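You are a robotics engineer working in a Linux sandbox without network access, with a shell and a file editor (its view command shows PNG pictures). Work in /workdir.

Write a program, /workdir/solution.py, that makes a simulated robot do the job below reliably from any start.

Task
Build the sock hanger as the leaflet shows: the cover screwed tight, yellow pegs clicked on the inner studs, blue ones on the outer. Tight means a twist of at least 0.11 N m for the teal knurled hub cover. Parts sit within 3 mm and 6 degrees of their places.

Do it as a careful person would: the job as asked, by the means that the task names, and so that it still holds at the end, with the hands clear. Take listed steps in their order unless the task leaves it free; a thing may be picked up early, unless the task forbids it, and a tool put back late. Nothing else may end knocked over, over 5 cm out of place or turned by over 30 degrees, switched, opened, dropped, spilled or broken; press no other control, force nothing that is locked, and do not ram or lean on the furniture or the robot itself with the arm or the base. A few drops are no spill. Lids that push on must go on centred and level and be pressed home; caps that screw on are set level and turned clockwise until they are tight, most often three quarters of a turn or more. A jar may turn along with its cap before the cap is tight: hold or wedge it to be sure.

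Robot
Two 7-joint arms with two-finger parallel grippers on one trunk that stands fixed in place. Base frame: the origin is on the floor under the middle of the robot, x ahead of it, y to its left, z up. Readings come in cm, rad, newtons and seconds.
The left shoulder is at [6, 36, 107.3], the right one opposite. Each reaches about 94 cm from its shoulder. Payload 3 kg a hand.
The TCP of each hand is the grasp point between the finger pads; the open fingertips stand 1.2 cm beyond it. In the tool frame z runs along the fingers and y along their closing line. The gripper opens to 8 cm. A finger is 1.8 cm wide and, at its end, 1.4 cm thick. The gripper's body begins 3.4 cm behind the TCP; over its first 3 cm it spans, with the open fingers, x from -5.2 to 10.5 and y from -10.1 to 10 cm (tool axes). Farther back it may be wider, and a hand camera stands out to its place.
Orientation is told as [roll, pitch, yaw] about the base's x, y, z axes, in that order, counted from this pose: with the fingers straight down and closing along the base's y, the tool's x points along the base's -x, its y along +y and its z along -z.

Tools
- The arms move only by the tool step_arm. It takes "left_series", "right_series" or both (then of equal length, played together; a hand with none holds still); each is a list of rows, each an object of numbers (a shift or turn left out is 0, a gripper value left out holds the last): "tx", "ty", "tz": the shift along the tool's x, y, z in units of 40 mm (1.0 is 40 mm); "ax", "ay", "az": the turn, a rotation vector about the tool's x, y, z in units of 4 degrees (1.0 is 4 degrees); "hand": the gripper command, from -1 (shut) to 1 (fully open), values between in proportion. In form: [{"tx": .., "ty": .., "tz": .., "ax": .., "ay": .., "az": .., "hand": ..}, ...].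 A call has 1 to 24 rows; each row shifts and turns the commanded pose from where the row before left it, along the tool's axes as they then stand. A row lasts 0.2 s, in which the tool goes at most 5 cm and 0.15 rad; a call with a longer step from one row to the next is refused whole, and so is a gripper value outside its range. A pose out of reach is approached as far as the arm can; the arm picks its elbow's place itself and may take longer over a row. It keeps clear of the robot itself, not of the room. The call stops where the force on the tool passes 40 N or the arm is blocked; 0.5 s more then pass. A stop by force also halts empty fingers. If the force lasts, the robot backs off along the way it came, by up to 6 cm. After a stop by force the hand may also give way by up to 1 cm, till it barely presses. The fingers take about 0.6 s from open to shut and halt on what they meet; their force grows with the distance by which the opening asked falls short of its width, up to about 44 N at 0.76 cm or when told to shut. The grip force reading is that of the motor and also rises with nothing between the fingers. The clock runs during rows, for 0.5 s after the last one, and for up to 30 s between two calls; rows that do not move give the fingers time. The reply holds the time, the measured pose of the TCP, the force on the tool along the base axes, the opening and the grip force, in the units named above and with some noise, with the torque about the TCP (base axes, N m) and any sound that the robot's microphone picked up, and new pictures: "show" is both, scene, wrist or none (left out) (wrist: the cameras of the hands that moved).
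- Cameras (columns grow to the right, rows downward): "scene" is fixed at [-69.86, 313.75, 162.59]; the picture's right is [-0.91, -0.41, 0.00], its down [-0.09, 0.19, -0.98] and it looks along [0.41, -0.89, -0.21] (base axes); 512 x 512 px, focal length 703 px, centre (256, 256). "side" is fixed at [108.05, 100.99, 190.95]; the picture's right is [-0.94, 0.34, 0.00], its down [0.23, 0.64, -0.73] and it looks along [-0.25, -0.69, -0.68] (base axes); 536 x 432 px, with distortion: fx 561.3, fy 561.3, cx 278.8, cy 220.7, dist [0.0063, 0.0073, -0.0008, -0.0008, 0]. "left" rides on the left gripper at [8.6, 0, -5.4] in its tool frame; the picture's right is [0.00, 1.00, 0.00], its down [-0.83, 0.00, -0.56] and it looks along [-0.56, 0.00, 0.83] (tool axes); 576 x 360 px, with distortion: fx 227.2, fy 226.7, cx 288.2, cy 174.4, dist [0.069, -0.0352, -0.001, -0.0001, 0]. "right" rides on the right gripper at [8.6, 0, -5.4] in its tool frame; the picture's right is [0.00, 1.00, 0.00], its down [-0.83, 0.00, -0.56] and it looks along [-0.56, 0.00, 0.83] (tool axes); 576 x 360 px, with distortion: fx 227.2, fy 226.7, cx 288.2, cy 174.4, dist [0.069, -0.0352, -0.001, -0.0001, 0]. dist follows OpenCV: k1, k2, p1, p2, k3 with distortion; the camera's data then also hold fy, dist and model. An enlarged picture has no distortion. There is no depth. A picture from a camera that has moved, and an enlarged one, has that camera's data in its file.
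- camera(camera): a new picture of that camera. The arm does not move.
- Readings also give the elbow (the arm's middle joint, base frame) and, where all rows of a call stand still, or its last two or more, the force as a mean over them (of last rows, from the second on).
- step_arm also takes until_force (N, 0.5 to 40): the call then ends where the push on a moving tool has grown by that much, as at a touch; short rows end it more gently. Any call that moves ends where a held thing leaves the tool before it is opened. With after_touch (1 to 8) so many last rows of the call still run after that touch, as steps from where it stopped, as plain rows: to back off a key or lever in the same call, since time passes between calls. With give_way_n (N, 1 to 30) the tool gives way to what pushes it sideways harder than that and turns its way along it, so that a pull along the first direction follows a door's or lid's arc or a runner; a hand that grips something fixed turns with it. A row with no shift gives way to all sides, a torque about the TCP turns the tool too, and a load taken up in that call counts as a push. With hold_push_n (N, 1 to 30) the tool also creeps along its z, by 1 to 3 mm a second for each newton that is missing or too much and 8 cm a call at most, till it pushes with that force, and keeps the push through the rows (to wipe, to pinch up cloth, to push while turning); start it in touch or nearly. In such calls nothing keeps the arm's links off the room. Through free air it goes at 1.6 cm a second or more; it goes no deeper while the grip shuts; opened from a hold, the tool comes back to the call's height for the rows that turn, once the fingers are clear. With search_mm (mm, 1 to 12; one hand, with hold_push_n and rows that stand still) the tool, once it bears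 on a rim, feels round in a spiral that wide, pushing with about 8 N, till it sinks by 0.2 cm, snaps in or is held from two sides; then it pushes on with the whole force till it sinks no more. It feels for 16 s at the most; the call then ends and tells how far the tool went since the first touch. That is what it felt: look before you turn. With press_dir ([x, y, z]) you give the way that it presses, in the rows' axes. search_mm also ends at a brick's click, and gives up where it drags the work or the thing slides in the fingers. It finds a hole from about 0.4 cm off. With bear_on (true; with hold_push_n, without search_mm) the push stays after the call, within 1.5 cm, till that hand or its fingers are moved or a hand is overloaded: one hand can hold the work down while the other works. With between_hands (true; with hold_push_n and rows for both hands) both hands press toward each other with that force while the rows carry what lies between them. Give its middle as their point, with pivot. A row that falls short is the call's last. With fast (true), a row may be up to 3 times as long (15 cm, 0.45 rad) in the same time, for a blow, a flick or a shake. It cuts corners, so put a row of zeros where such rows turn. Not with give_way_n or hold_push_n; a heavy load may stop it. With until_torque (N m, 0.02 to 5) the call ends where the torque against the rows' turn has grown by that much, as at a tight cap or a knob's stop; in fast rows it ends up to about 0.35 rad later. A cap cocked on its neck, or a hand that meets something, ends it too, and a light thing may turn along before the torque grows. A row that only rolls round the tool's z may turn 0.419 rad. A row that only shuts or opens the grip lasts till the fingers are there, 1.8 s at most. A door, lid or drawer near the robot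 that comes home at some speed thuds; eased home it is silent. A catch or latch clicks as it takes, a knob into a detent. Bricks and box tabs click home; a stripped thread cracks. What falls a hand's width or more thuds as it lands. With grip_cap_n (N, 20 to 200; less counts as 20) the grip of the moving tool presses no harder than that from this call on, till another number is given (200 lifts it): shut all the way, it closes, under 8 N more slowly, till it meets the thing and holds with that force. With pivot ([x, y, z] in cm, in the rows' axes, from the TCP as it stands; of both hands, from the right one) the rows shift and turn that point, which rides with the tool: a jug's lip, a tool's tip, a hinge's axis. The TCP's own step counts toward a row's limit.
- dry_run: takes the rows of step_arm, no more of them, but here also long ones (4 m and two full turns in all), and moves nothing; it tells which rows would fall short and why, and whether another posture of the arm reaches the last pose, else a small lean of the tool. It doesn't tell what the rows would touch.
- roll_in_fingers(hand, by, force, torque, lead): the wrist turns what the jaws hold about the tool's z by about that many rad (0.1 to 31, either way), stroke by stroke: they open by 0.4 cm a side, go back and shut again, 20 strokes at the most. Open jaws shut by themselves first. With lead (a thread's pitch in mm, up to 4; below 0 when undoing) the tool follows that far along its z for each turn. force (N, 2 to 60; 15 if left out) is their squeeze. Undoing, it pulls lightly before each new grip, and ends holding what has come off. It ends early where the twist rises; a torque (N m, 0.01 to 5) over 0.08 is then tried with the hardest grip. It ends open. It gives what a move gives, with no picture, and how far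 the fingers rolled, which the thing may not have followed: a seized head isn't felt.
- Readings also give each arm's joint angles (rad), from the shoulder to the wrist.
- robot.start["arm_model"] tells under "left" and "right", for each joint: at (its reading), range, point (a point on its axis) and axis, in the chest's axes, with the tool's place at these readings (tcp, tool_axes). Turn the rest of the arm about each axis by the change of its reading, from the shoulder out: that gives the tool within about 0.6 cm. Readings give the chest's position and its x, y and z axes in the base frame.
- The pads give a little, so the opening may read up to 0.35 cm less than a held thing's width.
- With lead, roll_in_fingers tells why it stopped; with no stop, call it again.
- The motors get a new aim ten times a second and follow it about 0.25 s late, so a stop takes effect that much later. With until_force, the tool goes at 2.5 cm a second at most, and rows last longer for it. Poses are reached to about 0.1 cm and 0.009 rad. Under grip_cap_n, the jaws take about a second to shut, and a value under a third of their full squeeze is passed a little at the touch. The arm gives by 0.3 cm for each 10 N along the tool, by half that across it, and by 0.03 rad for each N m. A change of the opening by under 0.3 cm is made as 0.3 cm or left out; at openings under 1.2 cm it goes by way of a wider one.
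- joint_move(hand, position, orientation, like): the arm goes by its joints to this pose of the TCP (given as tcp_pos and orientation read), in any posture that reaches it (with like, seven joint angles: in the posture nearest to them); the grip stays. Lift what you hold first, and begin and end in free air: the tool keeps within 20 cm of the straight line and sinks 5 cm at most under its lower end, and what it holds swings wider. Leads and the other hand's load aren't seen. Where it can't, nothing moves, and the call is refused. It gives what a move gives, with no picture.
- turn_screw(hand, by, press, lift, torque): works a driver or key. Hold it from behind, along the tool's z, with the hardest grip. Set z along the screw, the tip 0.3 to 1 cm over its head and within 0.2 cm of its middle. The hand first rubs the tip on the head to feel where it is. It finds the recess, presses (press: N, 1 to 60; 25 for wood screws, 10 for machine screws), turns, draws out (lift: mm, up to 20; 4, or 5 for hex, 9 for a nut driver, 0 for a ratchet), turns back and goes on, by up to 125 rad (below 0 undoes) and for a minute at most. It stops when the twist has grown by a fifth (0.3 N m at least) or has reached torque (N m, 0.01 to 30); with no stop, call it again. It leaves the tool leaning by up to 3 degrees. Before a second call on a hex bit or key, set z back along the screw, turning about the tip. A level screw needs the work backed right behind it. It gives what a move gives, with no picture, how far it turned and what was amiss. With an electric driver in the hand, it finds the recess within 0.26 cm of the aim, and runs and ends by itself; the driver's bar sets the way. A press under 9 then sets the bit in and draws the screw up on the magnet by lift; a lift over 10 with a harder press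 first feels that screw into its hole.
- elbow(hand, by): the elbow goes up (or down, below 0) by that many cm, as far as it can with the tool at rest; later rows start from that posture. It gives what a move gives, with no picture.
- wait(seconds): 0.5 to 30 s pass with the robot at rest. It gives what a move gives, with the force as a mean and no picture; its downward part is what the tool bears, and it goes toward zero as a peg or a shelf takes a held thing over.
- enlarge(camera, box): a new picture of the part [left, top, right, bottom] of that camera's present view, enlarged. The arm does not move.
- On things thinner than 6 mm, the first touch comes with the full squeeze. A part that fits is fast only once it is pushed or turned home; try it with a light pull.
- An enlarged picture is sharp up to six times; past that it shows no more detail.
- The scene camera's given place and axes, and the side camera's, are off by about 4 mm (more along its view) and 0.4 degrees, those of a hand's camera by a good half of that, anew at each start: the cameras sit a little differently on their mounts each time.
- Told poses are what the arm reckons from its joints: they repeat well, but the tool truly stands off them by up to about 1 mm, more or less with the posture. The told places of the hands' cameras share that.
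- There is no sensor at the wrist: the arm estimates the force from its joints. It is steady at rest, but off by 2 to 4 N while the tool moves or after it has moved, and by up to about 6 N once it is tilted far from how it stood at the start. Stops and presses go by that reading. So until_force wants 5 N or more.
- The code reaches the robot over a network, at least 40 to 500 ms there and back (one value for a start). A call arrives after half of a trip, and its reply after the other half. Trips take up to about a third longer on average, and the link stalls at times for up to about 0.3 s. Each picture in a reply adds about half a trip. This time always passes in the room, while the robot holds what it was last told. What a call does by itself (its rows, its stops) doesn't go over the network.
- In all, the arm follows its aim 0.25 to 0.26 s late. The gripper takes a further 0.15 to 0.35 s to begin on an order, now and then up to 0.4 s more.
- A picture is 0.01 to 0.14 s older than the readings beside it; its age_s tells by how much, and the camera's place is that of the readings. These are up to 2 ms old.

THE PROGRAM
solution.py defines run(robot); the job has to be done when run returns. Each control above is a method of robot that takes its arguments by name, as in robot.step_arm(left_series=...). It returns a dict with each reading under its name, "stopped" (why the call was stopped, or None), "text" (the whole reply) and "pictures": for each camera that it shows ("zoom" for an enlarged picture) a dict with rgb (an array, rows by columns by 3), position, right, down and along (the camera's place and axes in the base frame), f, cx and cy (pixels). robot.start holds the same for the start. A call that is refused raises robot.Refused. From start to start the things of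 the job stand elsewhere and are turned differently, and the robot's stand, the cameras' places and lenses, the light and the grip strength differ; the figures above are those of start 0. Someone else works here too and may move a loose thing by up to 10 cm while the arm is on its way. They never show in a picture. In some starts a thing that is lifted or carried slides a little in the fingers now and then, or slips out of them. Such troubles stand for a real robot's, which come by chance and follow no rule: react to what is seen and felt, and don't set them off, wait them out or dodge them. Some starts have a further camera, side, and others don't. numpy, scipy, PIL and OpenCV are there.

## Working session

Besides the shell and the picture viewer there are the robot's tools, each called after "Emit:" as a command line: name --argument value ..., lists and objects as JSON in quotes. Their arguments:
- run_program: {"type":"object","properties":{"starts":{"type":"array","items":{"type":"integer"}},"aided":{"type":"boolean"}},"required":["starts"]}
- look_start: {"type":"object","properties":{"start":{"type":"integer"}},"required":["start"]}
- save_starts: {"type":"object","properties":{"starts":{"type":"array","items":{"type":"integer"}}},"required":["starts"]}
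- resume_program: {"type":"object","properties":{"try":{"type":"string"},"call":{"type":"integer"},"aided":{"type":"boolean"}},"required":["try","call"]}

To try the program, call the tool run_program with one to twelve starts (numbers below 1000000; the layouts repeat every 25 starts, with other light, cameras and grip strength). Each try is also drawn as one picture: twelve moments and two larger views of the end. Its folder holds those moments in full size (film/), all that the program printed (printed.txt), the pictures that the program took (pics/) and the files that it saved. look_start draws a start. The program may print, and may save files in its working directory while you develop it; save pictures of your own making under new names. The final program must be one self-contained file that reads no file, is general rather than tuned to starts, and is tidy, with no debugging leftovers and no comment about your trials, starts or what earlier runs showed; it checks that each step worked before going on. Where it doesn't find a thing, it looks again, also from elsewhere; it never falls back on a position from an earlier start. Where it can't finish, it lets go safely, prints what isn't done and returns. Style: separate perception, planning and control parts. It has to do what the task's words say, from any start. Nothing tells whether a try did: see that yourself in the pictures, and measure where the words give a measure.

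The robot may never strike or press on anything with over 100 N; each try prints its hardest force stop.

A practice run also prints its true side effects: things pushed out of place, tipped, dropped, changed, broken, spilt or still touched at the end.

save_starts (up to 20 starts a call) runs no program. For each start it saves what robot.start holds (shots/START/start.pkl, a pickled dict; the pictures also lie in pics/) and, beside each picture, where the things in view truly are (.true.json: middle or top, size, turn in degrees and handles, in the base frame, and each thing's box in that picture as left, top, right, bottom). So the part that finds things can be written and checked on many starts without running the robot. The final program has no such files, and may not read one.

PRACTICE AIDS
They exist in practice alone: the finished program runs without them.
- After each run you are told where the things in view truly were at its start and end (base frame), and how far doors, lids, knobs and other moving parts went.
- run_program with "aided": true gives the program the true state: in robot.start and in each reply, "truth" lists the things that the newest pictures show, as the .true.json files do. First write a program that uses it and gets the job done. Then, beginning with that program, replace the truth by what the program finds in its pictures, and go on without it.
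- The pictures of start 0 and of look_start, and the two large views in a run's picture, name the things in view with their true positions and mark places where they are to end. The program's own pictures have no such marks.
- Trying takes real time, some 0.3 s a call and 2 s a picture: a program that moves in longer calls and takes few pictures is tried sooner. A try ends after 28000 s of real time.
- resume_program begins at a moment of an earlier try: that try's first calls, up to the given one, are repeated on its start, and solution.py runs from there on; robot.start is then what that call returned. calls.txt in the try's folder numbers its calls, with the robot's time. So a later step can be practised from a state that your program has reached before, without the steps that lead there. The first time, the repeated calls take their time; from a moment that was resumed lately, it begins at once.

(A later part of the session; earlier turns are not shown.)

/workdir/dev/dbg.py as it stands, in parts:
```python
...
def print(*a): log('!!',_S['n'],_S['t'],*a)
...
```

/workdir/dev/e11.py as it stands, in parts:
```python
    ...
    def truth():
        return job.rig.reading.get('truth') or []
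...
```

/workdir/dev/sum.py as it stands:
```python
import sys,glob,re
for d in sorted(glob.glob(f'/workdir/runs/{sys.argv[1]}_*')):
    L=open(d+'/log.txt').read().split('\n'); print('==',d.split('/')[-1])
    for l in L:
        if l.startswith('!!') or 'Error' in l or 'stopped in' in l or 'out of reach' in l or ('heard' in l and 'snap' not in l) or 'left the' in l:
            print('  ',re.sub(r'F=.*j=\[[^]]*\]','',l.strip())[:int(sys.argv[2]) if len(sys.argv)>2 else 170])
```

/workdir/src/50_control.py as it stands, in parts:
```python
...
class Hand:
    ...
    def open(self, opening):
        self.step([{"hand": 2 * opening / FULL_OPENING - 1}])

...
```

```bash
cd /workdir && python3 dev/sum.py 025; for d in runs/025_*; do echo == $d; awk '/> inspect/{f=1} f' $d/log.txt | grep -E "HANGER|> straighten|> carry|!!" | cut -c1-170; grep TRUTH $d/log.txt | tail -n 1; done
```

```text
== 025_start403
   132 t=260.1 l14 p=[74.61 10.46 77.09] a=[ 0.53 -0.  ]  stopped in row 14 (left hand): the held thing left the tool; the commanded pose is now the measured one
   !! 132 260.1 Looking the table over again: the arm part is not in the jaws.
   !! 179 None Looking the table over again: the cover part is not where it was.
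   251 t=542.9 r24 p=[69.55  7.39 77.11] a=[ 1.94 -0.  ]  stopped in row 20 (right hand): the torque grew by the amount asked; the commanded pose is now the measured one
   355 t=740.6 r16 p=[ 79.36 -13.79  86.84] a=[ 0.16 -0.06]  stopped in row 9 (right hand): the held thing left the tool; the commanded pose is now the measured one
   !! 355 740.6 Looking the table over again: the yellow part is not in the jaws.
   !! 782 1698.8 The sock hanger is built.
== 025_start405
   108 t=194.3 l20 p=[70.15 18.26 77.7 ] a=[-2.86  0.  ]  stopped in row 12 (left hand): the held thing left the tool; the commanded pose is now the measured one
   !! 108 194.3 Looking the table over again: the arm part is not in the jaws.
   221 t=418.7 r24 p=[67.72  4.94 77.47] a=[2.18 0.01]  stopped in row 15 (right hand): the torque grew by the amount asked; the commanded pose is now the measured one
   234 t=441.2 r24 p=[68.    4.85 77.55] a=[2.81 0.01]  stopped in row 3 (right hand): the torque grew by the amount asked; the commanded pose is now the measured one
   247 t=461.3 r24 p=[68.01  5.   77.53] a=[2.86 0.01]  stopped in row 2 (right hand): the torque grew by the amount asked; the commanded pose is now the measured one
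   456 t=793.7 r10 p=[77.17 -5.19 82.48] a=[0.78 0.  ]  stopped in row 10 (right hand): the held thing left the tool; the commanded pose is now the measured one
   !! 456 793.7 Looking the table over again: the blue part is not in the jaws.
   !! 755 1408.2 The sock hanger is built.
== 025_start406
   196 t=346.1 r24 p=[67.61  2.3  77.49] a=[ 2.06 -0.  ]  stopped in row 17 (right hand): the torque grew by the amount asked; the commanded pose is now the measured one
   !! 630 1104.8 The sock hanger is built.
== 025_start413
   212 t=418.7 r24 p=[67.6   2.17 77.19] a=[2.19 0.  ]  head pan, tilt: [-0.103, 0.799] | stopped in row 14 (right hand): the torque grew by the amount asked; the commanded 
   !! 657 1288.9 The sock hanger is built.
== 025_start414
   !! 96 None Looking the table over again: the arm part is not where it was.
   222 t=465.8 r24 p=[67.58  2.09 77.44] a=[2.72 0.  ]  stopped in row 4 (right hand): the torque grew by the amount asked; the commanded pose is now the measured one
   235 t=488.8 r24 p=[67.61  2.43 77.35] a=[2.75 0.01]  stopped in row 3 (right hand): the torque grew by the amount asked; the commanded pose is now the measured one
   !! 523 1055.8 The sock hanger is built.
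== 025_start416
   199 t=350.5 r24 p=[67.21  2.16 77.44] a=[2.46 0.01]  stopped in row 9 (right hand): the torque grew by the amount asked; the commanded pose is now the measured one
   322 t=536.0 r24 p=[ 81.85 -41.93  87.27] a=[-0.22 -0.  ]  stopped in row 4 (right hand): the held thing left the tool; the commanded pose is now the measured one
   !! 322 536.0 Looking the table over again: the blue part is not in the jaws.
   586 t=1005.5 l5 p=[67.1   1.88 78.84] a=[-1.6  0. ]  stopped in row 5 (left hand): the force on the tool changed by as much as was asked; the commanded pose now lies on t
   621 t=1080.3 l5 p=[67.26  1.88 78.89] a=[-1.71  0.  ]  stopped in row 5 (left hand): the force on the tool changed by as much as was asked; the commanded pose now lies on
   !! 646 1127.8 The sock hanger is built.
== 025_start417
   54 t=113.0 l14 p=[68.34 15.59 79.25] a=[-1.45  0.  ]  stopped in row 8 (left hand): the held thing left the tool; the commanded pose is now the measured one
   !! 54 113.0 Looking the table over again: the arm part is not in the jaws.
   !! 75 None Looking the table over again: the arm part is not where it was.
   258 t=485.5 r24 p=[67.33  7.1  77.07] a=[2.2 0. ]  stopped in row 16 (right hand): the torque grew by the amount asked; the commanded pose is now the measured one
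   !! 764 1431.5 The sock hanger is built.
== 025_start418
   205 t=362.1 r24 p=[65.61  8.85 77.39] a=[ 2.27 -0.  ]  stopped in row 15 (right hand): the torque grew by the amount asked; the commanded pose is now the measured one
   !! 573 977.8 Looking the table over again: the blue part is not where it was.
   !! 658 1148.2 The sock hanger is built.
== runs/025_start403
  HANGER 535 hub [ 68.89   6.82  74.01 121.08] skews [0.5 3.3 3.8 3.  1.9 3.4] s [0.71 0.88 0.7  0.91 0.9  0.92 0.88]
> straighten 535 t=None 
  HANGER 551 hub [ 68.87   6.8   74.01 121.08] skews [ 0.5  3.   3.6  3.2  2.  -0.4] s [0.71 0.87 0.71 0.88 0.92 0.88 0.66]
> straighten 551 t=None 
  HANGER 570 hub [ 68.8    6.75  74.01 119.33] skews [0.4 3.8 2.6 3.4 2.  0.2] s [0.76 0.84 0.69 0.92 0.88 0.89 0.83]
> straighten 570 t=None 
  HANGER 588 hub [ 68.81   6.7   74.01 118.82] skews [0.7 3.8 1.1 3.6 2.  1. ] s [0.71 0.89 0.78 0.89 0.85 0.86 0.83]
> straighten 588 t=None 
  HANGER 606 hub [ 68.82   6.76  74.01 118.96] skews [ 0.7  3.5  1.2 -0.2  1.9  0.9] s [0.71 0.89 0.73 0.88 0.78 0.86 0.89]
> carry_hanger 606 t=None 
  HANGER 622 hub [68.98  6.98 74.04 33.73] skews [1.  4.  1.7 0.3 2.3 1.1] s [0.51 0.85 0.86 0.88 0.92 0.87 0.84]
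> straighten 622 t=None 
  HANGER 638 hub [68.98  6.97 74.04 33.7 ] skews [ 1.2 -0.2  1.6  0.2  2.3  1.1] s [0.51 0.91 0.65 0.87 0.91 0.89 0.89]
> straighten 638 t=None 
  HANGER 656 hub [68.98  7.   74.04 33.59] skews [1.1 0.  1.7 0.7 1.3 1.3] s [0.48 0.89 0.85 0.87 0.89 0.92 0.91]
> straighten 656 t=None 
  HANGER 674 hub [68.92  6.95 74.04 32.66] skews [1.1 0.8 1.7 1.7 0.5 1.9] s [0.44 0.9  0.86 0.88 0.93 0.87 0.88]
> carry_hanger 674 t=None 
  HANGER 689 hub [ 68.92   6.92  74.04 -32.25] skews [1.  0.6 2.  1.8 0.7 1.9] s [0.6  0.91 0.88 0.85 0.87 0.92 0.93]
> straighten 689 t=None 
  HANGER 705 hub [ 68.97   6.92  74.04 -32.99] skews [1.  0.9 0.9 2.7 0.6 2.7] s [0.59 0.91 0.87 0.91 0.92 0.93 0.88]
> straighten 705 t=None 
  HANGER 723 hub [ 68.99   6.89  74.04 -32.89] skews [ 1.   1.1  1.   2.6  0.6 -0.7] s [0.59 0.89 0.88 0.84 0.89 0.91 0.83]
> carry_hanger 723 t=None 
  HANGER 740 hub [ 68.95   6.89  74.04 -88.54] skews [ 1.1  1.1  1.2  3.3  0.9 -0.5] s [0.57 0.86 0.89 0.85 0.92 0.88 0.92]
> straighten 740 t=None 
  HANGER 756 hub [ 68.95   6.9   74.04 -88.62] skews [ 1.1  1.4  1.4 -0.2  0.9 -0.5] s [0.56 0.89 0.9  0.88 0.67 0.87 0.91]
> carry_hanger 756 t=None 
  HANGER 771 hub [ 68.99   6.95  74.04 -33.18] skews [ 0.7  1.   0.8 -0.8  0.4 -0.9] s [0.56 0.9  0.93 0.91 0.88 0.9  0.92]
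!! 782 1698.8 The sock hanger is built.
  TRUTH 781 hub [73.6, 6.7, 75.3] -93.0 arms 1:+1.0 61:+1.0 121:+1.0 180:+0.0 241:+1.0 299:-1.0
== runs/025_start405
  HANGER 576 hub [  67.97    8.07   74.04 -120.85] skews [ 1.2  3.7  3.6  3.5  2.2 -1. ] s [0.67 0.91 0.88 0.92 0.87 0.89 0.9 ]
> straighten 576 t=None 
  HANGER 592 hub [  67.99    8.05   74.04 -122.54] skews [ 2.2  4.2  4.2  2.8  3.5 -0.7] s [0.63 0.91 0.92 0.88 0.86 0.84 0.81]
> straighten 592 t=None 
  HANGER 608 hub [  68.02    8.04   74.04 -123.63] skews [ 2.2  4.2  4.1  2.   3.8 -0.8] s [0.63 0.9  0.94 0.89 0.88 0.88 0.83]
> straighten 608 t=None 
  HANGER 624 hub [  68.04    8.03   74.04 -124.33] skews [ 2.4  4.   4.4  1.2  4.3 -0.8] s [0.64 0.79 0.92 0.88 0.89 0.91 0.83]
> straighten 624 t=None 
  HANGER 640 hub [  68.07    8.03   74.04 -124.23] skews [ 2.5  4.   4.1  1.1 -0.5 -0.9] s [0.63 0.91 0.94 0.9  0.9  0.65 0.77]
> straighten 640 t=None 
  HANGER 658 hub [  67.96    7.92   74.04 -124.83] skews [ 3.2  1.8  4.1  1.   0.  -0.9] s [0.55 0.88 0.77 0.91 0.9  0.9  0.76]
> straighten 658 t=None 
  HANGER 676 hub [  67.95    7.89   74.04 -125.07] skews [ 3.4 -0.7  4.2  1.   0.4 -1.1] s [0.59 0.9  0.85 0.89 0.89 0.91 0.82]
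> straighten 676 t=None 
  HANGER 695 hub [  68.02    7.93   74.04 -125.08] skews [ 0.1 -0.7  4.   1.   0.5 -1.2] s [0.58 0.9  0.94 0.9  0.89 0.9  0.87]
> carry_hanger 695 t=None 
  HANGER 710 hub [ 68.07   8.14  74.06 -29.44] skews [ 0.5 -0.8  3.7  0.5  0.1 -1.5] s [0.6  0.89 0.92 0.88 0.92 0.88 0.88]
> straighten 710 t=None 
  HANGER 726 hub [ 68.08   8.12  74.06 -29.41] skews [ 0.2 -0.8  0.   0.6 -0.  -1.5] s [0.58 0.91 0.9  0.78 0.9  0.91 0.91]
> straighten 726 t=None 
  HANGER 744 hub [ 68.08   8.12  74.06 -29.41] skews [ 0.5 -0.5  0.2  0.8 -0.   0. ] s [0.59 0.9  0.86 0.87 0.91 0.92 0.95]
!! 755 1408.2 The sock hanger is built.
  TRUTH 754 hub [72.7, 8.1, 75.3] -89.0 arms 1:+1.0 60:+0.0 120:+0.0 181:+1.0 240:+0.0 300:+0.0
== runs/025_start406
  HANGER 408 hub [  67.14    1.79   74.09 -162.7 ] skews [ 0.2  1.5  2.5  3.3  2.1 -0. ] s [0.54 0.9  0.88 0.88 0.89 0.9  0.9 ]
> straighten 408 t=None 
  HANGER 424 hub [  67.16    1.78   74.09 -162.75] skews [ 0.4  1.7  2.6  3.4 -0.4  0.1] s [0.61 0.9  0.89 0.88 0.9  0.75 0.9 ]
> straighten 424 t=None 
  HANGER 442 hub [  67.13    1.77   74.09 -162.63] skews [ 0.3  0.   2.6  3.  -0.6 -0.1] s [0.53 0.92 0.88 0.9  0.9  0.9  0.89]
> carry_hanger 442 t=None 
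  HANGER 457 hub [ 67.05   1.99  74.09 152.61] skews [ 0.5  0.1  2.3  2.6 -1.  -0.3] s [0.69 0.92 0.93 0.88 0.9  0.9  0.89]
> straighten 457 t=None 
  HANGER 475 hub [ 67.02   2.05  74.09 152.87] skews [ 0.4  0.  -0.4  2.  -1.7 -0.7] s [0.71 0.87 0.93 0.85 0.93 0.95 0.89]
> carry_hanger 475 t=None 
  HANGER 490 hub [  67.15    2.01   74.09 -152.56] skews [ 1.4  1.1  0.7  2.9 -0.9  0. ] s [0.5  0.93 0.9  0.91 0.89 0.84 0.9 ]
> carry_hanger 490 t=None 
  HANGER 505 hub [ 67.11   1.93  74.09 -87.38] skews [ 0.9  0.8  0.6  2.7 -1.4 -0.5] s [0.56 0.88 0.91 0.94 0.85 0.9  0.86]
> straighten 505 t=None 
  HANGER 521 hub [ 67.15   1.91  74.09 -87.45] skews [ 1.   0.9  0.7 -0.  -1.3 -0.4] s [0.53 0.93 0.93 0.92 0.72 0.91 0.92]
> carry_hanger 521 t=None 
  HANGER 536 hub [  66.9     1.96   74.09 -152.37] skews [ 1.7  1.2  0.8  0.4 -0.9  0.2] s [0.5  0.93 0.89 0.9  0.85 0.86 0.91]
> carry_hanger 536 t=None 
  HANGER 551 hub [ 67.17   1.92  74.09 -87.58] skews [ 1.5  1.1  0.4 -0.4 -1.7 -0.5] s [0.5  0.89 0.92 0.91 0.91 0.9  0.85]
> straighten 551 t=None 
  HANGER 569 hub [ 67.16   1.86  74.09 -87.66] skews [-0.3  1.3  0.7 -0.1 -1.7 -0.5] s [0.57 0.9  0.89 0.86 0.85 0.92 0.92]
> carry_hanger 569 t=None 
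  HANGER 585 hub [  67.01    1.98   74.09 -152.68] skews [ 0.1  1.3  0.5 -0.3 -1.5 -0.3] s [0.54 0.92 0.87 0.89 0.91 0.88 0.91]
> straighten 585 t=None 
  HANGER 601 hub [  67.04    1.99   74.09 -152.77] skews [ 0.3  1.5  0.6 -0.1  0.2 -0.1] s [0.52 0.92 0.9  0.89 0.89 0.87 0.89]
> straighten 601 t=None 
  HANGER 619 hub [  67.      2.     74.09 -152.83] skews [ 0.3  0.4  0.7 -0.1  0.  -0.1] s [0.52 0.92 0.87 0.89 0.92 0.9  0.87]
!! 630 1104.8 The sock hanger is built.
  TRUTH 629 hub [64.5, -1.8, 75.3] 148.0 arms 0:+0.0 60:+0.0 120:+0.0 179:-1.0 238:-2.0 299:-1.0
== runs/025_start413
  HANGER 429 hub [  67.2     1.98   74.04 -106.18] skews [4.5 2.3 4.5 4.7 4.6 0.9] s [0.65 0.92 0.93 0.88 0.87 0.92 0.94]
> straighten 429 t=None 
  HANGER 445 hub [  67.28    1.99   74.04 -108.87] skews [4.4 2.3 4.5 4.2 3.7 1. ] s [0.67 0.92 0.89 0.9  0.87 0.88 0.91]
> straighten 445 t=None 
  HANGER 461 hub [  67.35    1.99   74.04 -110.88] skews [4.4 2.1 4.4 3.4 3.8 0.8] s [0.65 0.92 0.89 0.91 0.88 0.87 0.92]
> straighten 461 t=None 
  HANGER 477 hub [  67.37    1.95   74.04 -112.46] skews [4.4 2.3 4.5 2.9 4.  0.9] s [0.65 0.91 0.91 0.9  0.87 0.87 0.91]
> straighten 477 t=None 
  HANGER 493 hub [  67.33    1.94   74.04 -114.01] skews [4.3 2.  4.3 2.2 3.6 0.7] s [0.65 0.91 0.91 0.9  0.84 0.82 0.9 ]
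> straighten 493 t=None 
  HANGER 509 hub [  67.35    1.89   74.04 -114.88] skews [4.5 2.3 4.7 1.7 4.7 0.8] s [0.69 0.93 0.93 0.91 0.86 0.89 0.93]
> straighten 509 t=None 
  HANGER 525 hub [  67.34    1.87   74.04 -115.04] skews [4.5 2.1 4.6 1.  3.7 0.7] s [0.67 0.91 0.89 0.9  0.86 0.84 0.93]
> straighten 525 t=None 
  HANGER 543 hub [  67.39    1.84   74.04 -115.51] skews [4.6 1.7 4.6 1.2 4.7 0.9] s [0.68 0.92 0.93 0.91 0.94 0.85 0.94]
> straighten 543 t=None 
  HANGER 562 hub [  67.35    1.8    74.04 -116.01] skews [4.2 1.1 4.2 0.9 4.1 0.6] s [0.67 0.85 0.9  0.93 0.9  0.89 0.93]
> straighten 562 t=None 
  HANGER 578 hub [  67.39    1.83   74.04 -116.15] skews [4.4 1.5 4.4 1.2 0.5 1. ] s [0.66 0.92 0.9  0.89 0.89 0.9  0.94]
> straighten 578 t=None 
  HANGER 596 hub [  67.34    1.84   74.04 -116.19] skews [4.5 1.  4.3 1.  0.5 0.6] s [0.71 0.91 0.91 0.92 0.92 0.9  0.91]
> straighten 596 t=None 
  HANGER 614 hub [  67.32    1.86   74.04 -116.34] skews [0.1 1.1 4.4 1.2 0.9 1. ] s [0.65 0.88 0.9  0.91 0.88 0.88 0.85]
> carry_hanger 614 t=None 
  HANGER 630 hub [ 67.21   2.04  74.04 -30.71] skews [-0.2  0.7  3.8  0.2  0.1  0.3] s [0.67 0.92 0.89 0.91 0.85 0.91 0.9 ]
> straighten 630 t=None 
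  HANGER 646 hub [ 67.24   2.11  74.04 -30.48] skews [-0.7  0.3 -0.3 -0.  -0.1 -0. ] s [0.62 0.94 0.9  0.77 0.91 0.89 0.91]
!! 657 1288.9 The sock hanger is built.
  TRUTH 656 hub [71.7, 2.0, 75.3] -91.0 arms 0:+0.0 61:+1.0 120:+0.0 181:+1.0 241:+1.0 301:+1.0
== runs/025_start414
  HANGER 445 hub [  66.99    2.15   74.01 -167.57] skews [ 0.8  0.3  2.1  3.7  1.1 -0.6] s [0.53 0.82 0.91 0.91 0.86 0.81 0.88]
> carry_hanger 445 t=None 
  HANGER 461 hub [ 67.     1.96  74.01 147.46] skews [-0.3 -0.4  1.5  3.4  0.9 -1.2] s [0.69 0.89 0.92 0.88 0.91 0.89 0.89]
> straighten 461 t=None 
  HANGER 479 hub [ 67.02   1.95  74.01 147.31] skews [-0.1 -0.3  0.   3.6  1.1 -1. ] s [0.68 0.87 0.9  0.91 0.89 0.87 0.84]
> carry_hanger 479 t=None 
  HANGER 494 hub [67.01  2.04 74.01 92.6 ] skews [ 0.1 -0.2 -0.2  3.5  1.4 -0.5] s [0.66 0.83 0.82 0.87 0.87 0.89 0.85]
> straighten 494 t=None 
  HANGER 512 hub [67.04  2.07 74.01 92.75] skews [ 0.1 -0.3 -0.5 -0.5  1.1 -0.7] s [0.65 0.89 0.89 0.87 0.79 0.9  0.9 ]
!! 523 1055.8 The sock hanger is built.
  TRUTH 522 hub [64.6, 5.9, 75.3] 33.0 arms 0:+0.0 60:+0.0 120:+0.0 180:+0.0 241:+1.0 299:-1.0
== runs/025_start416
  HANGER 460 hub [  66.77    2.03   74.04 -101.52] skews [3.2 0.9 3.4 4.3 1.2 1. ] s [0.54 0.71 0.9  0.91 0.91 0.82 0.55]
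> straighten 460 t=None 
  HANGER 476 hub [  66.76    2.05   74.04 -101.54] skews [ 3.1  0.7  3.4 -0.1  1.1  0.2] s [0.53 0.89 0.89 0.89 0.76 0.89 0.75]
> straighten 476 t=None 
  HANGER 494 hub [  66.83    2.07   74.04 -101.53] skews [-0.4  0.7  3.6  0.2  1.3  0.5] s [0.53 0.71 0.89 0.89 0.87 0.89 0.76]
> carry_hanger 494 t=None 
  HANGER 509 hub [ 66.93   2.02  74.03 -25.04] skews [-1.5 -0.5  1.8 -1.9 -0.7 -1.1] s [0.44 0.91 0.91 0.94 0.86 0.86 0.87]
> straighten 509 t=None 
  HANGER 525 hub [ 66.93   2.03  74.03 -24.96] skews [-1.6 -0.6  0.4 -2.  -0.9 -1.2] s [0.51 0.89 0.89 0.91 0.87 0.91 0.86]
> carry_hanger 525 t=None 
  HANGER 536 hub [ 67.14   1.96  74.03 -90.7 ] skews [-0.4  0.4  1.4 -0.9  0.2 -0.2] s [0.51 0.91 0.91 0.89 0.87 0.85 0.7 ]
> carry_hanger 536 t=None 
  HANGER 551 hub [ 66.86   1.98  74.03 -24.61] skews [-1.5 -0.9 -0.4 -2.9 -2.  -1.5] s [0.47 0.91 0.95 0.88 0.9  0.78 0.88]
> straighten 551 t=None 
  HANGER 569 hub [ 66.83   1.95  74.03 -24.69] skews [-1.1 -0.6 -0.2 -3.  -2.2  0.1] s [0.52 0.9  0.89 0.87 0.9  0.86 0.88]
> carry_hanger 569 t=None 
  HANGER 580 hub [67.    1.91 74.03 30.15] skews [-0.7 -0.8 -0.4 -2.8 -1.8  0.3] s [0.5  0.9  0.9  0.88 0.86 0.88 0.9 ]
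> straighten 580 t=None 
  HANGER 599 hub [67.04  1.9  74.03 30.18] skews [-0.7 -0.6 -0.3 -2.9 -0.2  0.1] s [0.5  0.89 0.87 0.85 0.89 0.88 0.89]
> carry_hanger 599 t=None 
  HANGER 615 hub [67.13  1.97 74.03 85.16] skews [-1.  -0.9 -0.6 -3.2 -0.4  0.1] s [0.58 0.91 0.91 0.88 0.87 0.89 0.87]
> straighten 615 t=None 
  HANGER 634 hub [67.12  1.94 74.03 85.21] skews [-1.1 -1.1 -0.7 -0.5 -0.5  0.1] s [0.54 0.91 0.88 0.89 0.86 0.89 0.9 ]
!! 646 1127.8 The sock hanger is built.
  TRUTH 644 hub [65.2, 6.2, 75.3] 25.0 arms 59:-1.0 119:-1.0 179:-1.0 240:+0.0 300:+0.0 359:-1.0
== runs/025_start417
  HANGER 500 hub [ 67.     6.83  74.02 126.49] skews [2.7 0.6 3.4 3.1 3.5 0.1] s [0.77 0.86 0.89 0.91 0.91 0.91 0.91]
> straighten 500 t=None 
  HANGER 516 hub [ 66.99   6.77  74.02 126.45] skews [-0.4  0.7  3.3  3.   3.7  0.2] s [0.75 0.9  0.84 0.9  0.94 0.9  0.92]
> straighten 516 t=None 
  HANGER 534 hub [ 66.97   6.78  74.02 126.39] skews [0.4 0.7 0.5 3.2 3.9 0.3] s [0.77 0.91 0.86 0.84 0.93 0.94 0.88]
> straighten 534 t=None 
  HANGER 552 hub [ 66.96   6.71  74.02 125.51] skews [0.8 0.6 1.2 2.  3.  0.2] s [0.74 0.87 0.89 0.92 0.92 0.9  0.91]
> straighten 552 t=None 
  HANGER 571 hub [ 66.95   6.67  74.02 124.71] skews [0.4 0.6 2.  1.7 3.6 0.2] s [0.76 0.84 0.92 0.93 0.94 0.91 0.9 ]
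> straighten 571 t=None 
  HANGER 589 hub [ 66.9    6.66  74.02 124.71] skews [0.8 0.6 0.  1.6 3.6 0.1] s [0.77 0.85 0.92 0.92 0.91 0.9  0.9 ]
> straighten 589 t=None 
  HANGER 607 hub [ 66.88   6.62  74.02 123.61] skews [1.1 0.6 1.2 0.4 3.5 0. ] s [0.75 0.8  0.85 0.92 0.82 0.9  0.89]
> carry_hanger 607 t=None 
  HANGER 623 hub [  67.12    6.8    74.04 -151.88] skews [2.8 1.7 1.9 1.6 4.9 1. ] s [0.55 0.93 0.91 0.89 0.85 0.87 0.84]
> straighten 623 t=None 
  HANGER 639 hub [  67.09    6.82   74.04 -152.01] skews [2.9 1.8 2.  1.5 0.2 1. ] s [0.57 0.92 0.94 0.9  0.93 0.63 0.89]
> straighten 639 t=None 
  HANGER 657 hub [  67.14    6.8    74.04 -152.11] skews [2.8 1.3 2.1 1.5 0.6 0.9] s [0.56 0.88 0.95 0.92 0.92 0.86 0.93]
> carry_hanger 657 t=None 
  HANGER 672 hub [ 67.2    6.87  74.04 -86.63] skews [ 2.6  1.3  2.2  1.1 -0.1  0.4] s [0.57 0.96 0.92 0.94 0.9  0.91 0.91]
> straighten 672 t=None 
  HANGER 690 hub [ 67.19   6.92  74.04 -86.74] skews [0.2 1.4 2.5 1.4 0.  0.6] s [0.6  0.92 0.89 0.88 0.84 0.9  0.92]
> straighten 690 t=None 
  HANGER 706 hub [ 67.2    6.92  74.04 -86.87] skews [0.2 1.2 2.4 1.3 0.3 0.5] s [0.58 0.96 0.89 0.89 0.92 0.94 0.94]
> carry_hanger 706 t=None 
  HANGER 721 hub [ 67.17   6.92  74.04 -31.68] skews [0.3 1.5 2.5 1.1 0.4 0.8] s [0.61 0.88 0.89 0.88 0.89 0.91 0.96]
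> straighten 721 t=None 
  HANGER 737 hub [ 67.18   6.93  74.04 -31.71] skews [0.2 1.4 0.1 1.2 0.5 0.7] s [0.56 0.92 0.92 0.74 0.91 0.91 0.95]
> carry_hanger 737 t=None 
  HANGER 752 hub [67.08  6.78 74.04 33.94] skews [ 0.2  1.1 -0.5  0.5 -0.3  0.2] s [0.53 0.95 0.9  0.92 0.85 0.98 0.9 ]
!! 764 1431.5 The sock hanger is built.
  TRUTH 762 hub [69.0, 11.1, 75.3] -26.0 arms 0:+0.0 61:+1.0 120:+0.0 181:+1.0 240:+0.0 300:+0.0
== runs/025_start418
  HANGER 449 hub [65.07  9.   74.01  6.74] skews [3.3 4.  2.6 3.7 2.9 1. ] s [0.75 0.88 0.9  0.8  0.95 0.91 0.95]
> straighten 449 t=None 
  HANGER 465 hub [65.1   8.95 74.01  5.18] skews [3.7 2.4 2.7 3.5 3.3 2.3] s [0.75 0.88 0.84 0.79 0.95 0.91 0.9 ]
> straighten 465 t=None 
  HANGER 481 hub [65.03  8.94 74.01  4.34] skews [3.7 1.4 3.3 3.7 3.7 3.2] s [0.74 0.91 0.86 0.81 0.91 0.92 0.9 ]
> straighten 481 t=None 
  HANGER 497 hub [65.13  8.93 74.01  4.27] skews [4.1 0.8 3.4 3.4 3.8 3.2] s [0.69 0.85 0.89 0.86 0.84 0.89 0.89]
> straighten 497 t=None 
  HANGER 513 hub [65.09  8.95 74.01  4.21] skews [ 3.9  0.6 -0.5  3.4  3.6  3.2] s [0.73 0.89 0.9  0.9  0.88 0.94 0.91]
> straighten 513 t=None 
  HANGER 531 hub [65.05  8.97 74.01  4.08] skews [3.9 0.8 0.7 3.2 0.5 3.3] s [0.73 0.91 0.91 0.88 0.7  0.88 0.88]
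> straighten 531 t=None 
  HANGER 549 hub [65.1   8.98 74.01  4.31] skews [ 3.6  0.6  0.2  3.3  0.2 -0.4] s [0.7  0.87 0.91 0.86 0.9  0.92 0.81]
> carry_hanger 549 t=None 
  HANGER 565 hub [65.09  9.09 74.   89.56] skews [ 3.6  0.4  0.2  3.4  0.1 -0.1] s [0.72 0.89 0.88 0.92 0.89 0.91 0.87]
> straighten 565 t=None 
!! 573 977.8 Looking the table over again: the blue part is not where it was.
  HANGER 589 hub [65.04  9.23 74.   89.5 ] skews [ 3.5  0.4  0.3  3.5  0.3 -0.1] s [0.7  0.9  0.92 0.9  0.93 0.93 0.9 ]
> straighten 589 t=None 
  HANGER 601 hub [65.05  9.15 74.   89.54] skews [ 3.4  0.2 -0.   3.3  0.2 -0.3] s [0.71 0.91 0.87 0.93 0.93 0.92 0.87]
> straighten 601 t=None 
  HANGER 613 hub [65.1   9.08 74.   89.48] skews [ 3.5  0.1 -0.2  3.2  0.2 -0. ] s [0.73 0.85 0.87 0.93 0.91 0.91 0.89]
> straighten 613 t=None 
  HANGER 629 hub [65.04  9.15 74.   89.4 ] skews [1.  0.4 0.1 3.4 0.4 0. ] s [0.64 0.72 0.89 0.93 0.89 0.95 0.91]
> straighten 629 t=None 
  HANGER 647 hub [65.07  9.13 74.   89.66] skews [ 0.7  0.1 -0.2  0.2  0.1 -0.4] s [0.68 0.9  0.89 0.9  0.81 0.87 0.91]
!! 658 1148.2 The sock hanger is built.
  TRUTH 657 hub [62.8, 13.0, 75.3] 29.0 arms 1:+1.0 61:+1.0 121:+1.0 181:+1.0 241:+1.0 300:+0.0
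```

```bash
cd /workdir && for d in runs/025_*; do echo == $d; awk '/> inspect/{f=1} {print} /HANGER/&&f{exit}' $d/log.txt | awk '/HANGER/{print; n=1; next} /TRUTH/{t=$0} /> carry|> turn_cover/{print t; print}' | awk '/HANGER/{g=1} g' | cut -c1-130; done
```

```text
== runs/025_start403
  HANGER 245 hub [ 69.46   7.36  74.07 -31.48] skews [ 0.4  2.   3.9  3.2  1.8 -0.6] s [0.6  0.78 0.8  0.8  0.83 0.8  0.81]
  TRUTH 245 hub [74.0, 7.2, 75.3] -91.0 arms 0:+0.0 62:+2.0 124:+4.0 183:+3.0 242:+2.0 299:-1.0
> turn_cover 245 t=None (1.2, 24.0, 0.24) (0.3, 18.0, 0.7)
  HANGER 258 hub [ 68.99   7.43  74.07 -48.68] skews [0.9 4.3 4.4 3.9 2.3 3.9] s [0.59 0.77 0.79 0.76 0.86 0.83 0.87]
  TRUTH 336 hub [73.3, 6.1, 75.3] -108.0 arms 0:+0.0 64:+4.0 124:+4.0 183:+3.0 242:+2.0 304:+4.0
> carry_hanger 336 t=None 
  TRUTH 487 hub [69.5, 2.0, 75.3] -173.0 arms 0:+0.0 64:+4.0 124:+4.0 183:+3.0 242:+2.0 303:+3.0
> carry_hanger 487 t=None 
  HANGER 535 hub [ 68.89   6.82  74.01 121.08] skews [0.5 3.3 3.8 3.  1.9 3.4] s [0.71 0.88 0.7  0.91 0.9  0.92 0.88]
== runs/025_start405
  HANGER 215 hub [ 67.64   4.9   74.14 -36.14] skews [ 0.8  3.7  4.1  3.1  1.  -1.3] s [0.67 0.77 0.77 0.79 0.82 0.82 0.74]
  TRUTH 215 hub [72.3, 4.4, 75.3] -96.0 arms 1:+1.0 64:+4.0 124:+4.0 183:+3.0 241:+1.0 299:-1.0
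> turn_cover 215 t=None (1.2, 24.0, 0.24) (0.3, 18.0, 0.7)
  HANGER 228 hub [ 67.88   4.89  74.14 -44.28] skews [ 0.6  3.8  4.1  3.1  1.  -1.4] s [0.65 0.75 0.79 0.81 0.84 0.83 0.89]
  TRUTH 228 hub [72.4, 3.7, 75.3] -104.0 arms 1:+1.0 64:+4.0 124:+4.0 183:+3.0 241:+1.0 299:-1.0
> turn_cover 228 t=None (1.2, 24.0, 0.24) (0.3, 18.0, 0.7)
  HANGER 241 hub [ 67.97   5.04  74.14 -50.88] skews [ 0.6  3.8  4.1  3.1  1.2 -1.4] s [0.68 0.74 0.74 0.81 0.8  0.8  0.85]
  TRUTH 241 hub [72.3, 3.4, 75.3] -110.0 arms 0:+0.0 63:+3.0 124:+4.0 183:+3.0 241:+1.0 298:-2.0
> turn_cover 241 t=None (1.2, 24.0, 0.24) (0.3, 18.0, 0.7)
  HANGER 254 hub [ 68.09   5.13  74.14 -65.73] skews [ 0.5  3.9  4.1  3.3  1.5 -1.3] s [0.69 0.74 0.82 0.81 0.84 0.85 0.88]
  TRUTH 339 hub [71.9, 2.4, 75.3] -125.0 arms 1:+1.0 64:+4.0 124:+4.0 183:+3.0 241:+1.0 298:-2.0
> carry_hanger 339 t=None 
  TRUTH 422 hub [71.0, 7.3, 75.3] -60.0 arms 1:+1.0 64:+4.0 124:+4.0 184:+4.0 242:+2.0 299:-1.0
> carry_hanger 422 t=None 
  TRUTH 475 hub [71.4, 3.9, 75.3] -105.0 arms 1:+1.0 64:+4.0 124:+4.0 183:+3.0 242:+2.0 299:-1.0
> carry_hanger 475 t=None 
  TRUTH 509 hub [67.2, 0.5, 75.3] -180.0 arms 1:+1.0 64:+4.0 124:+4.0 183:+3.0 242:+2.0 299:-1.0
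> carry_hanger 509 t=None 
  TRUTH 547 hub [66.1, 15.4, 75.3] -180.0 arms 1:+1.0 64:+4.0 124:+4.0 183:+3.0 242:+2.0 298:-2.0
> carry_hanger 547 t=None 
  HANGER 576 hub [  67.97    8.07   74.04 -120.85] skews [ 1.2  3.7  3.6  3.5  2.2 -1. ] s [0.67 0.91 0.88 0.92 0.87 0.89 0.9 ]
== runs/025_start406
  HANGER 190 hub [ 67.48   2.17  74.08 -36.11] skews [0.4 2.5 3.7 3.7 2.  0.2] s [0.63 0.85 0.79 0.84 0.83 0.83 0.86]
  TRUTH 190 hub [72.0, 1.7, 75.3] -96.0 arms 0:+0.0 62:+2.0 123:+3.0 184:+4.0 242:+2.0 300:+0.0
> turn_cover 190 t=None (1.2, 24.0, 0.24) (0.3, 18.0, 0.7)
  HANGER 203 hub [ 67.82   2.38  74.08 -67.84] skews [0.6 2.5 4.2 4.4 3.  0.7] s [0.64 0.86 0.84 0.89 0.83 0.84 0.92]
  TRUTH 360 hub [71.3, -0.5, 75.3] -128.0 arms 2:+2.0 63:+3.0 124:+4.0 183:+3.0 242:+2.0 300:+0.0
> carry_hanger 360 t=None 
  HANGER 408 hub [  67.14    1.79   74.09 -162.7 ] skews [ 0.2  1.5  2.5  3.3  2.1 -0. ] s [0.54 0.9  0.88 0.88 0.89 0.9  0.9 ]
== runs/025_start413
  HANGER 206 hub [ 67.62   2.16  74.03 -35.8 ] skews [0.1 1.6 3.4 3.3 1.8 0.3] s [0.66 0.91 0.75 0.86 0.84 0.78 0.87]
  TRUTH 206 hub [72.1, 1.7, 75.3] -96.0 arms 0:+0.0 62:+2.0 124:+4.0 184:+4.0 242:+2.0 300:+0.0
> turn_cover 206 t=None (1.2, 24.0, 0.24) (0.3, 18.0, 0.7)
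  HANGER 219 hub [ 67.67   2.27  74.03 -50.  ] skews [4.1 1.7 4.1 3.9 4.  0.3] s [0.69 0.89 0.79 0.82 0.86 0.86 0.86]
  TRUTH 398 hub [71.8, 0.6, 75.3] -110.0 arms 4:+4.0 61:+1.0 124:+4.0 184:+4.0 244:+4.0 300:+0.0
> carry_hanger 398 t=None 
  HANGER 429 hub [  67.2     1.98   74.04 -106.18] skews [4.5 2.3 4.5 4.7 4.6 0.9] s [0.65 0.92 0.93 0.88 0.87 0.92 0.94]
== runs/025_start414
  HANGER 216 hub [ 67.5    2.17  74.01 -36.64] skews [ 0.4  2.1  3.6  3.3  1.  -0. ] s [0.59 0.76 0.81 0.78 0.82 0.78 0.84]
  TRUTH 216 hub [72.1, 1.6, 75.3] -96.0 arms 0:+0.0 62:+2.0 123:+3.0 183:+3.0 240:+0.0 300:+0.0
> turn_cover 216 t=None (1.2, 24.0, 0.24) (0.3, 18.0, 0.7)
  HANGER 229 hub [ 67.55   2.32  74.01 -35.51] skews [-1.3  0.4  2.3  2.7  0.1 -1.4] s [0.62 0.74 0.78 0.78 0.78 0.77 0.88]
  TRUTH 229 hub [72.2, 1.9, 75.3] -95.0 arms 60:+0.0 122:+2.0 183:+3.0 240:+0.0 298:-2.0 358:-2.0
> turn_cover 229 t=None (1.2, 24.0, 0.24) (0.3, 18.0, 0.7)
  HANGER 242 hub [ 67.73   2.56  74.01 -51.72] skews [-1.5  0.   2.3  3.9  0.8 -0.9] s [0.65 0.79 0.76 0.79 0.86 0.79 0.85]
  TRUTH 398 hub [72.1, 0.8, 75.3] -112.0 arms 0:+0.0 60:+0.0 122:+2.0 184:+4.0 241:+1.0 299:-1.0
> carry_hanger 398 t=None 
  HANGER 445 hub [  66.99    2.15   74.01 -167.57] skews [ 0.8  0.3  2.1  3.7  1.1 -0.6] s [0.53 0.82 0.91 0.91 0.86 0.81 0.88]
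== runs/025_start416
  HANGER 193 hub [ 67.2    2.22  74.01 -35.48] skews [-0.8  0.5  2.5  1.4  0.9 -0.8] s [0.53 0.82 0.78 0.79 0.82 0.82 0.9 ]
  TRUTH 193 hub [71.8, 1.8, 75.3] -96.0 arms 0:+0.0 61:+1.0 123:+3.0 182:+2.0 241:+1.0 299:-1.0
> turn_cover 193 t=None (1.2, 24.0, 0.24) (0.3, 18.0, 0.7)
  HANGER 206 hub [ 67.34   2.28  74.01 -45.87] skews [-1.3  0.1  2.5  3.9 -0.6 -1.7] s [0.62 0.84 0.79 0.83 0.83 0.81 0.89]
  TRUTH 424 hub [71.8, 1.1, 75.3] -105.0 arms 1:+1.0 59:-1.0 122:+2.0 182:+2.0 239:-1.0 298:-2.0
> carry_hanger 424 t=None 
  HANGER 460 hub [  66.77    2.03   74.04 -101.52] skews [3.2 0.9 3.4 4.3 1.2 1. ] s [0.54 0.71 0.9  0.91 0.91 0.82 0.55]
== runs/025_start417
  HANGER 252 hub [ 67.27   7.06  74.05 -30.95] skews [-0.4  1.5  2.8  2.9  1.3  0.3] s [0.62 0.83 0.86 0.81 0.83 0.86 0.93]
  TRUTH 252 hub [71.8, 7.1, 75.3] -91.0 arms 61:+1.0 123:+3.0 183:+3.0 241:+1.0 300:+0.0 359:-1.0
> turn_cover 252 t=None (1.2, 24.0, 0.24) (0.3, 18.0, 0.7)
  HANGER 265 hub [ 67.42   7.15  74.05 -48.16] skews [4.3 1.6 4.5 3.5 4.1 0.4] s [0.68 0.83 0.81 0.86 0.82 0.8  0.92]
  TRUTH 344 hub [71.5, 5.8, 75.3] -108.0 arms 4:+4.0 61:+1.0 124:+4.0 183:+3.0 244:+4.0 300:+0.0
> carry_hanger 344 t=None 
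  TRUTH 422 hub [67.6, 2.4, 75.3] -173.0 arms 4:+4.0 61:+1.0 124:+4.0 183:+3.0 244:+4.0 300:+0.0
> carry_hanger 422 t=None 
  TRUTH 468 hub [63.5, 3.9, 75.3] 131.0 arms 5:+5.0 62:+2.0 124:+4.0 184:+4.0 244:+4.0 300:+0.0
> carry_hanger 468 t=None 
  HANGER 500 hub [ 67.     6.83  74.02 126.49] skews [2.7 0.6 3.4 3.1 3.5 0.1] s [0.77 0.86 0.89 0.91 0.91 0.91 0.91]
== runs/025_start418
  HANGER 199 hub [ 65.59   8.87  73.99 -32.66] skews [3.2 4.2 4.2 4.  3.  1.4] s [0.64 0.85 0.82 0.84 0.87 0.82 0.84]
  TRUTH 199 hub [70.2, 8.5, 75.3] -93.0 arms 4:+4.0 64:+4.0 124:+4.0 184:+4.0 243:+3.0 301:+1.0
> turn_cover 199 t=None (1.2, 24.0, 0.24) (0.3, 18.0, 0.7)
  HANGER 212 hub [ 65.77   9.06  73.99 -45.9 ] skews [3.2 4.3 4.3 4.1 3.2 1.4] s [0.77 0.77 0.84 0.84 0.83 0.83 0.87]
  TRUTH 299 hub [70.1, 7.4, 75.3] -106.0 arms 3:+3.0 64:+4.0 124:+4.0 184:+4.0 243:+3.0 301:+1.0
> carry_hanger 299 t=None 
  TRUTH 376 hub [65.3, 4.3, 75.3] -173.0 arms 4:+4.0 65:+5.0 124:+4.0 184:+4.0 243:+3.0 301:+1.0
> carry_hanger 376 t=None 
  TRUTH 420 hub [69.0, 6.8, 75.3] -118.0 arms 3:+3.0 64:+4.0 123:+3.0 184:+4.0 242:+2.0 300:+0.0
> carry_hanger 420 t=None 
  HANGER 449 hub [65.07  9.   74.01  6.74] skews [3.3 4.  2.6 3.7 2.9 1. ] s [0.75 0.88 0.9  0.8  0.95 0.91 0.95]
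```

```bash
cd /workdir && ls runs/025_start416/ | grep -v "^ov" | tr '\n' ' '; ls runs/025_start416/*hanger*; ls runs/025_start416/pics | tail -n 12; python3 - <<'E'
import json,glob
for d in sorted(glob.glob('runs/025_*')):
    out=[];last=None
    for l in open(d+'/truth.jsonl'):
        r=json.loads(l); h=[t for t in r['truth'] if 'hanger hub' in t['name']]; c=[t for t in r['truth'] if 'cover' in t['name']]
        if h and c and r['n']>190:
            v=round((c[0]['yaw']-h[0]['yaw'])%360)
            if last is None or abs(v-last)>1: out.append(f"{r['n']}:{v}"); last=v
    print(d,' '.join(out[-6:]),'end',v)
E
```

```text
bench0119.pkl calls.txt film film.png log.txt pics printed.txt solution.py survey0010.pkl survey0039.pkl survey0335.pkl survey0644.pkl truth.jsonl runs/025_start416/ov0193_hanger.jpg
681_zoom.json
681_zoom.png
691_zoom.json
691_zoom.png
694_right.json
694_right.png
696_right.json
696_right.png
699_left.json
699_left.png
701_left.json
701_left.png
runs/025_start403 202:102 215:170 225:238 235:307 245:132 258:88 end 88
runs/025_start405 195:285 205:353 215:178 228:138 end 137
runs/025_start406 192:198 203:169 end 168
runs/025_start413 196:341 206:165 219:123 end 123
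runs/025_start414 196:248 206:316 216:141 229:117 242:111 end 112
runs/025_start416 193:196 206:167 end 167
runs/025_start417 208:136 222:203 232:271 242:340 252:165 265:123 end 123
runs/025_start418 199:159 212:119 end 120
```

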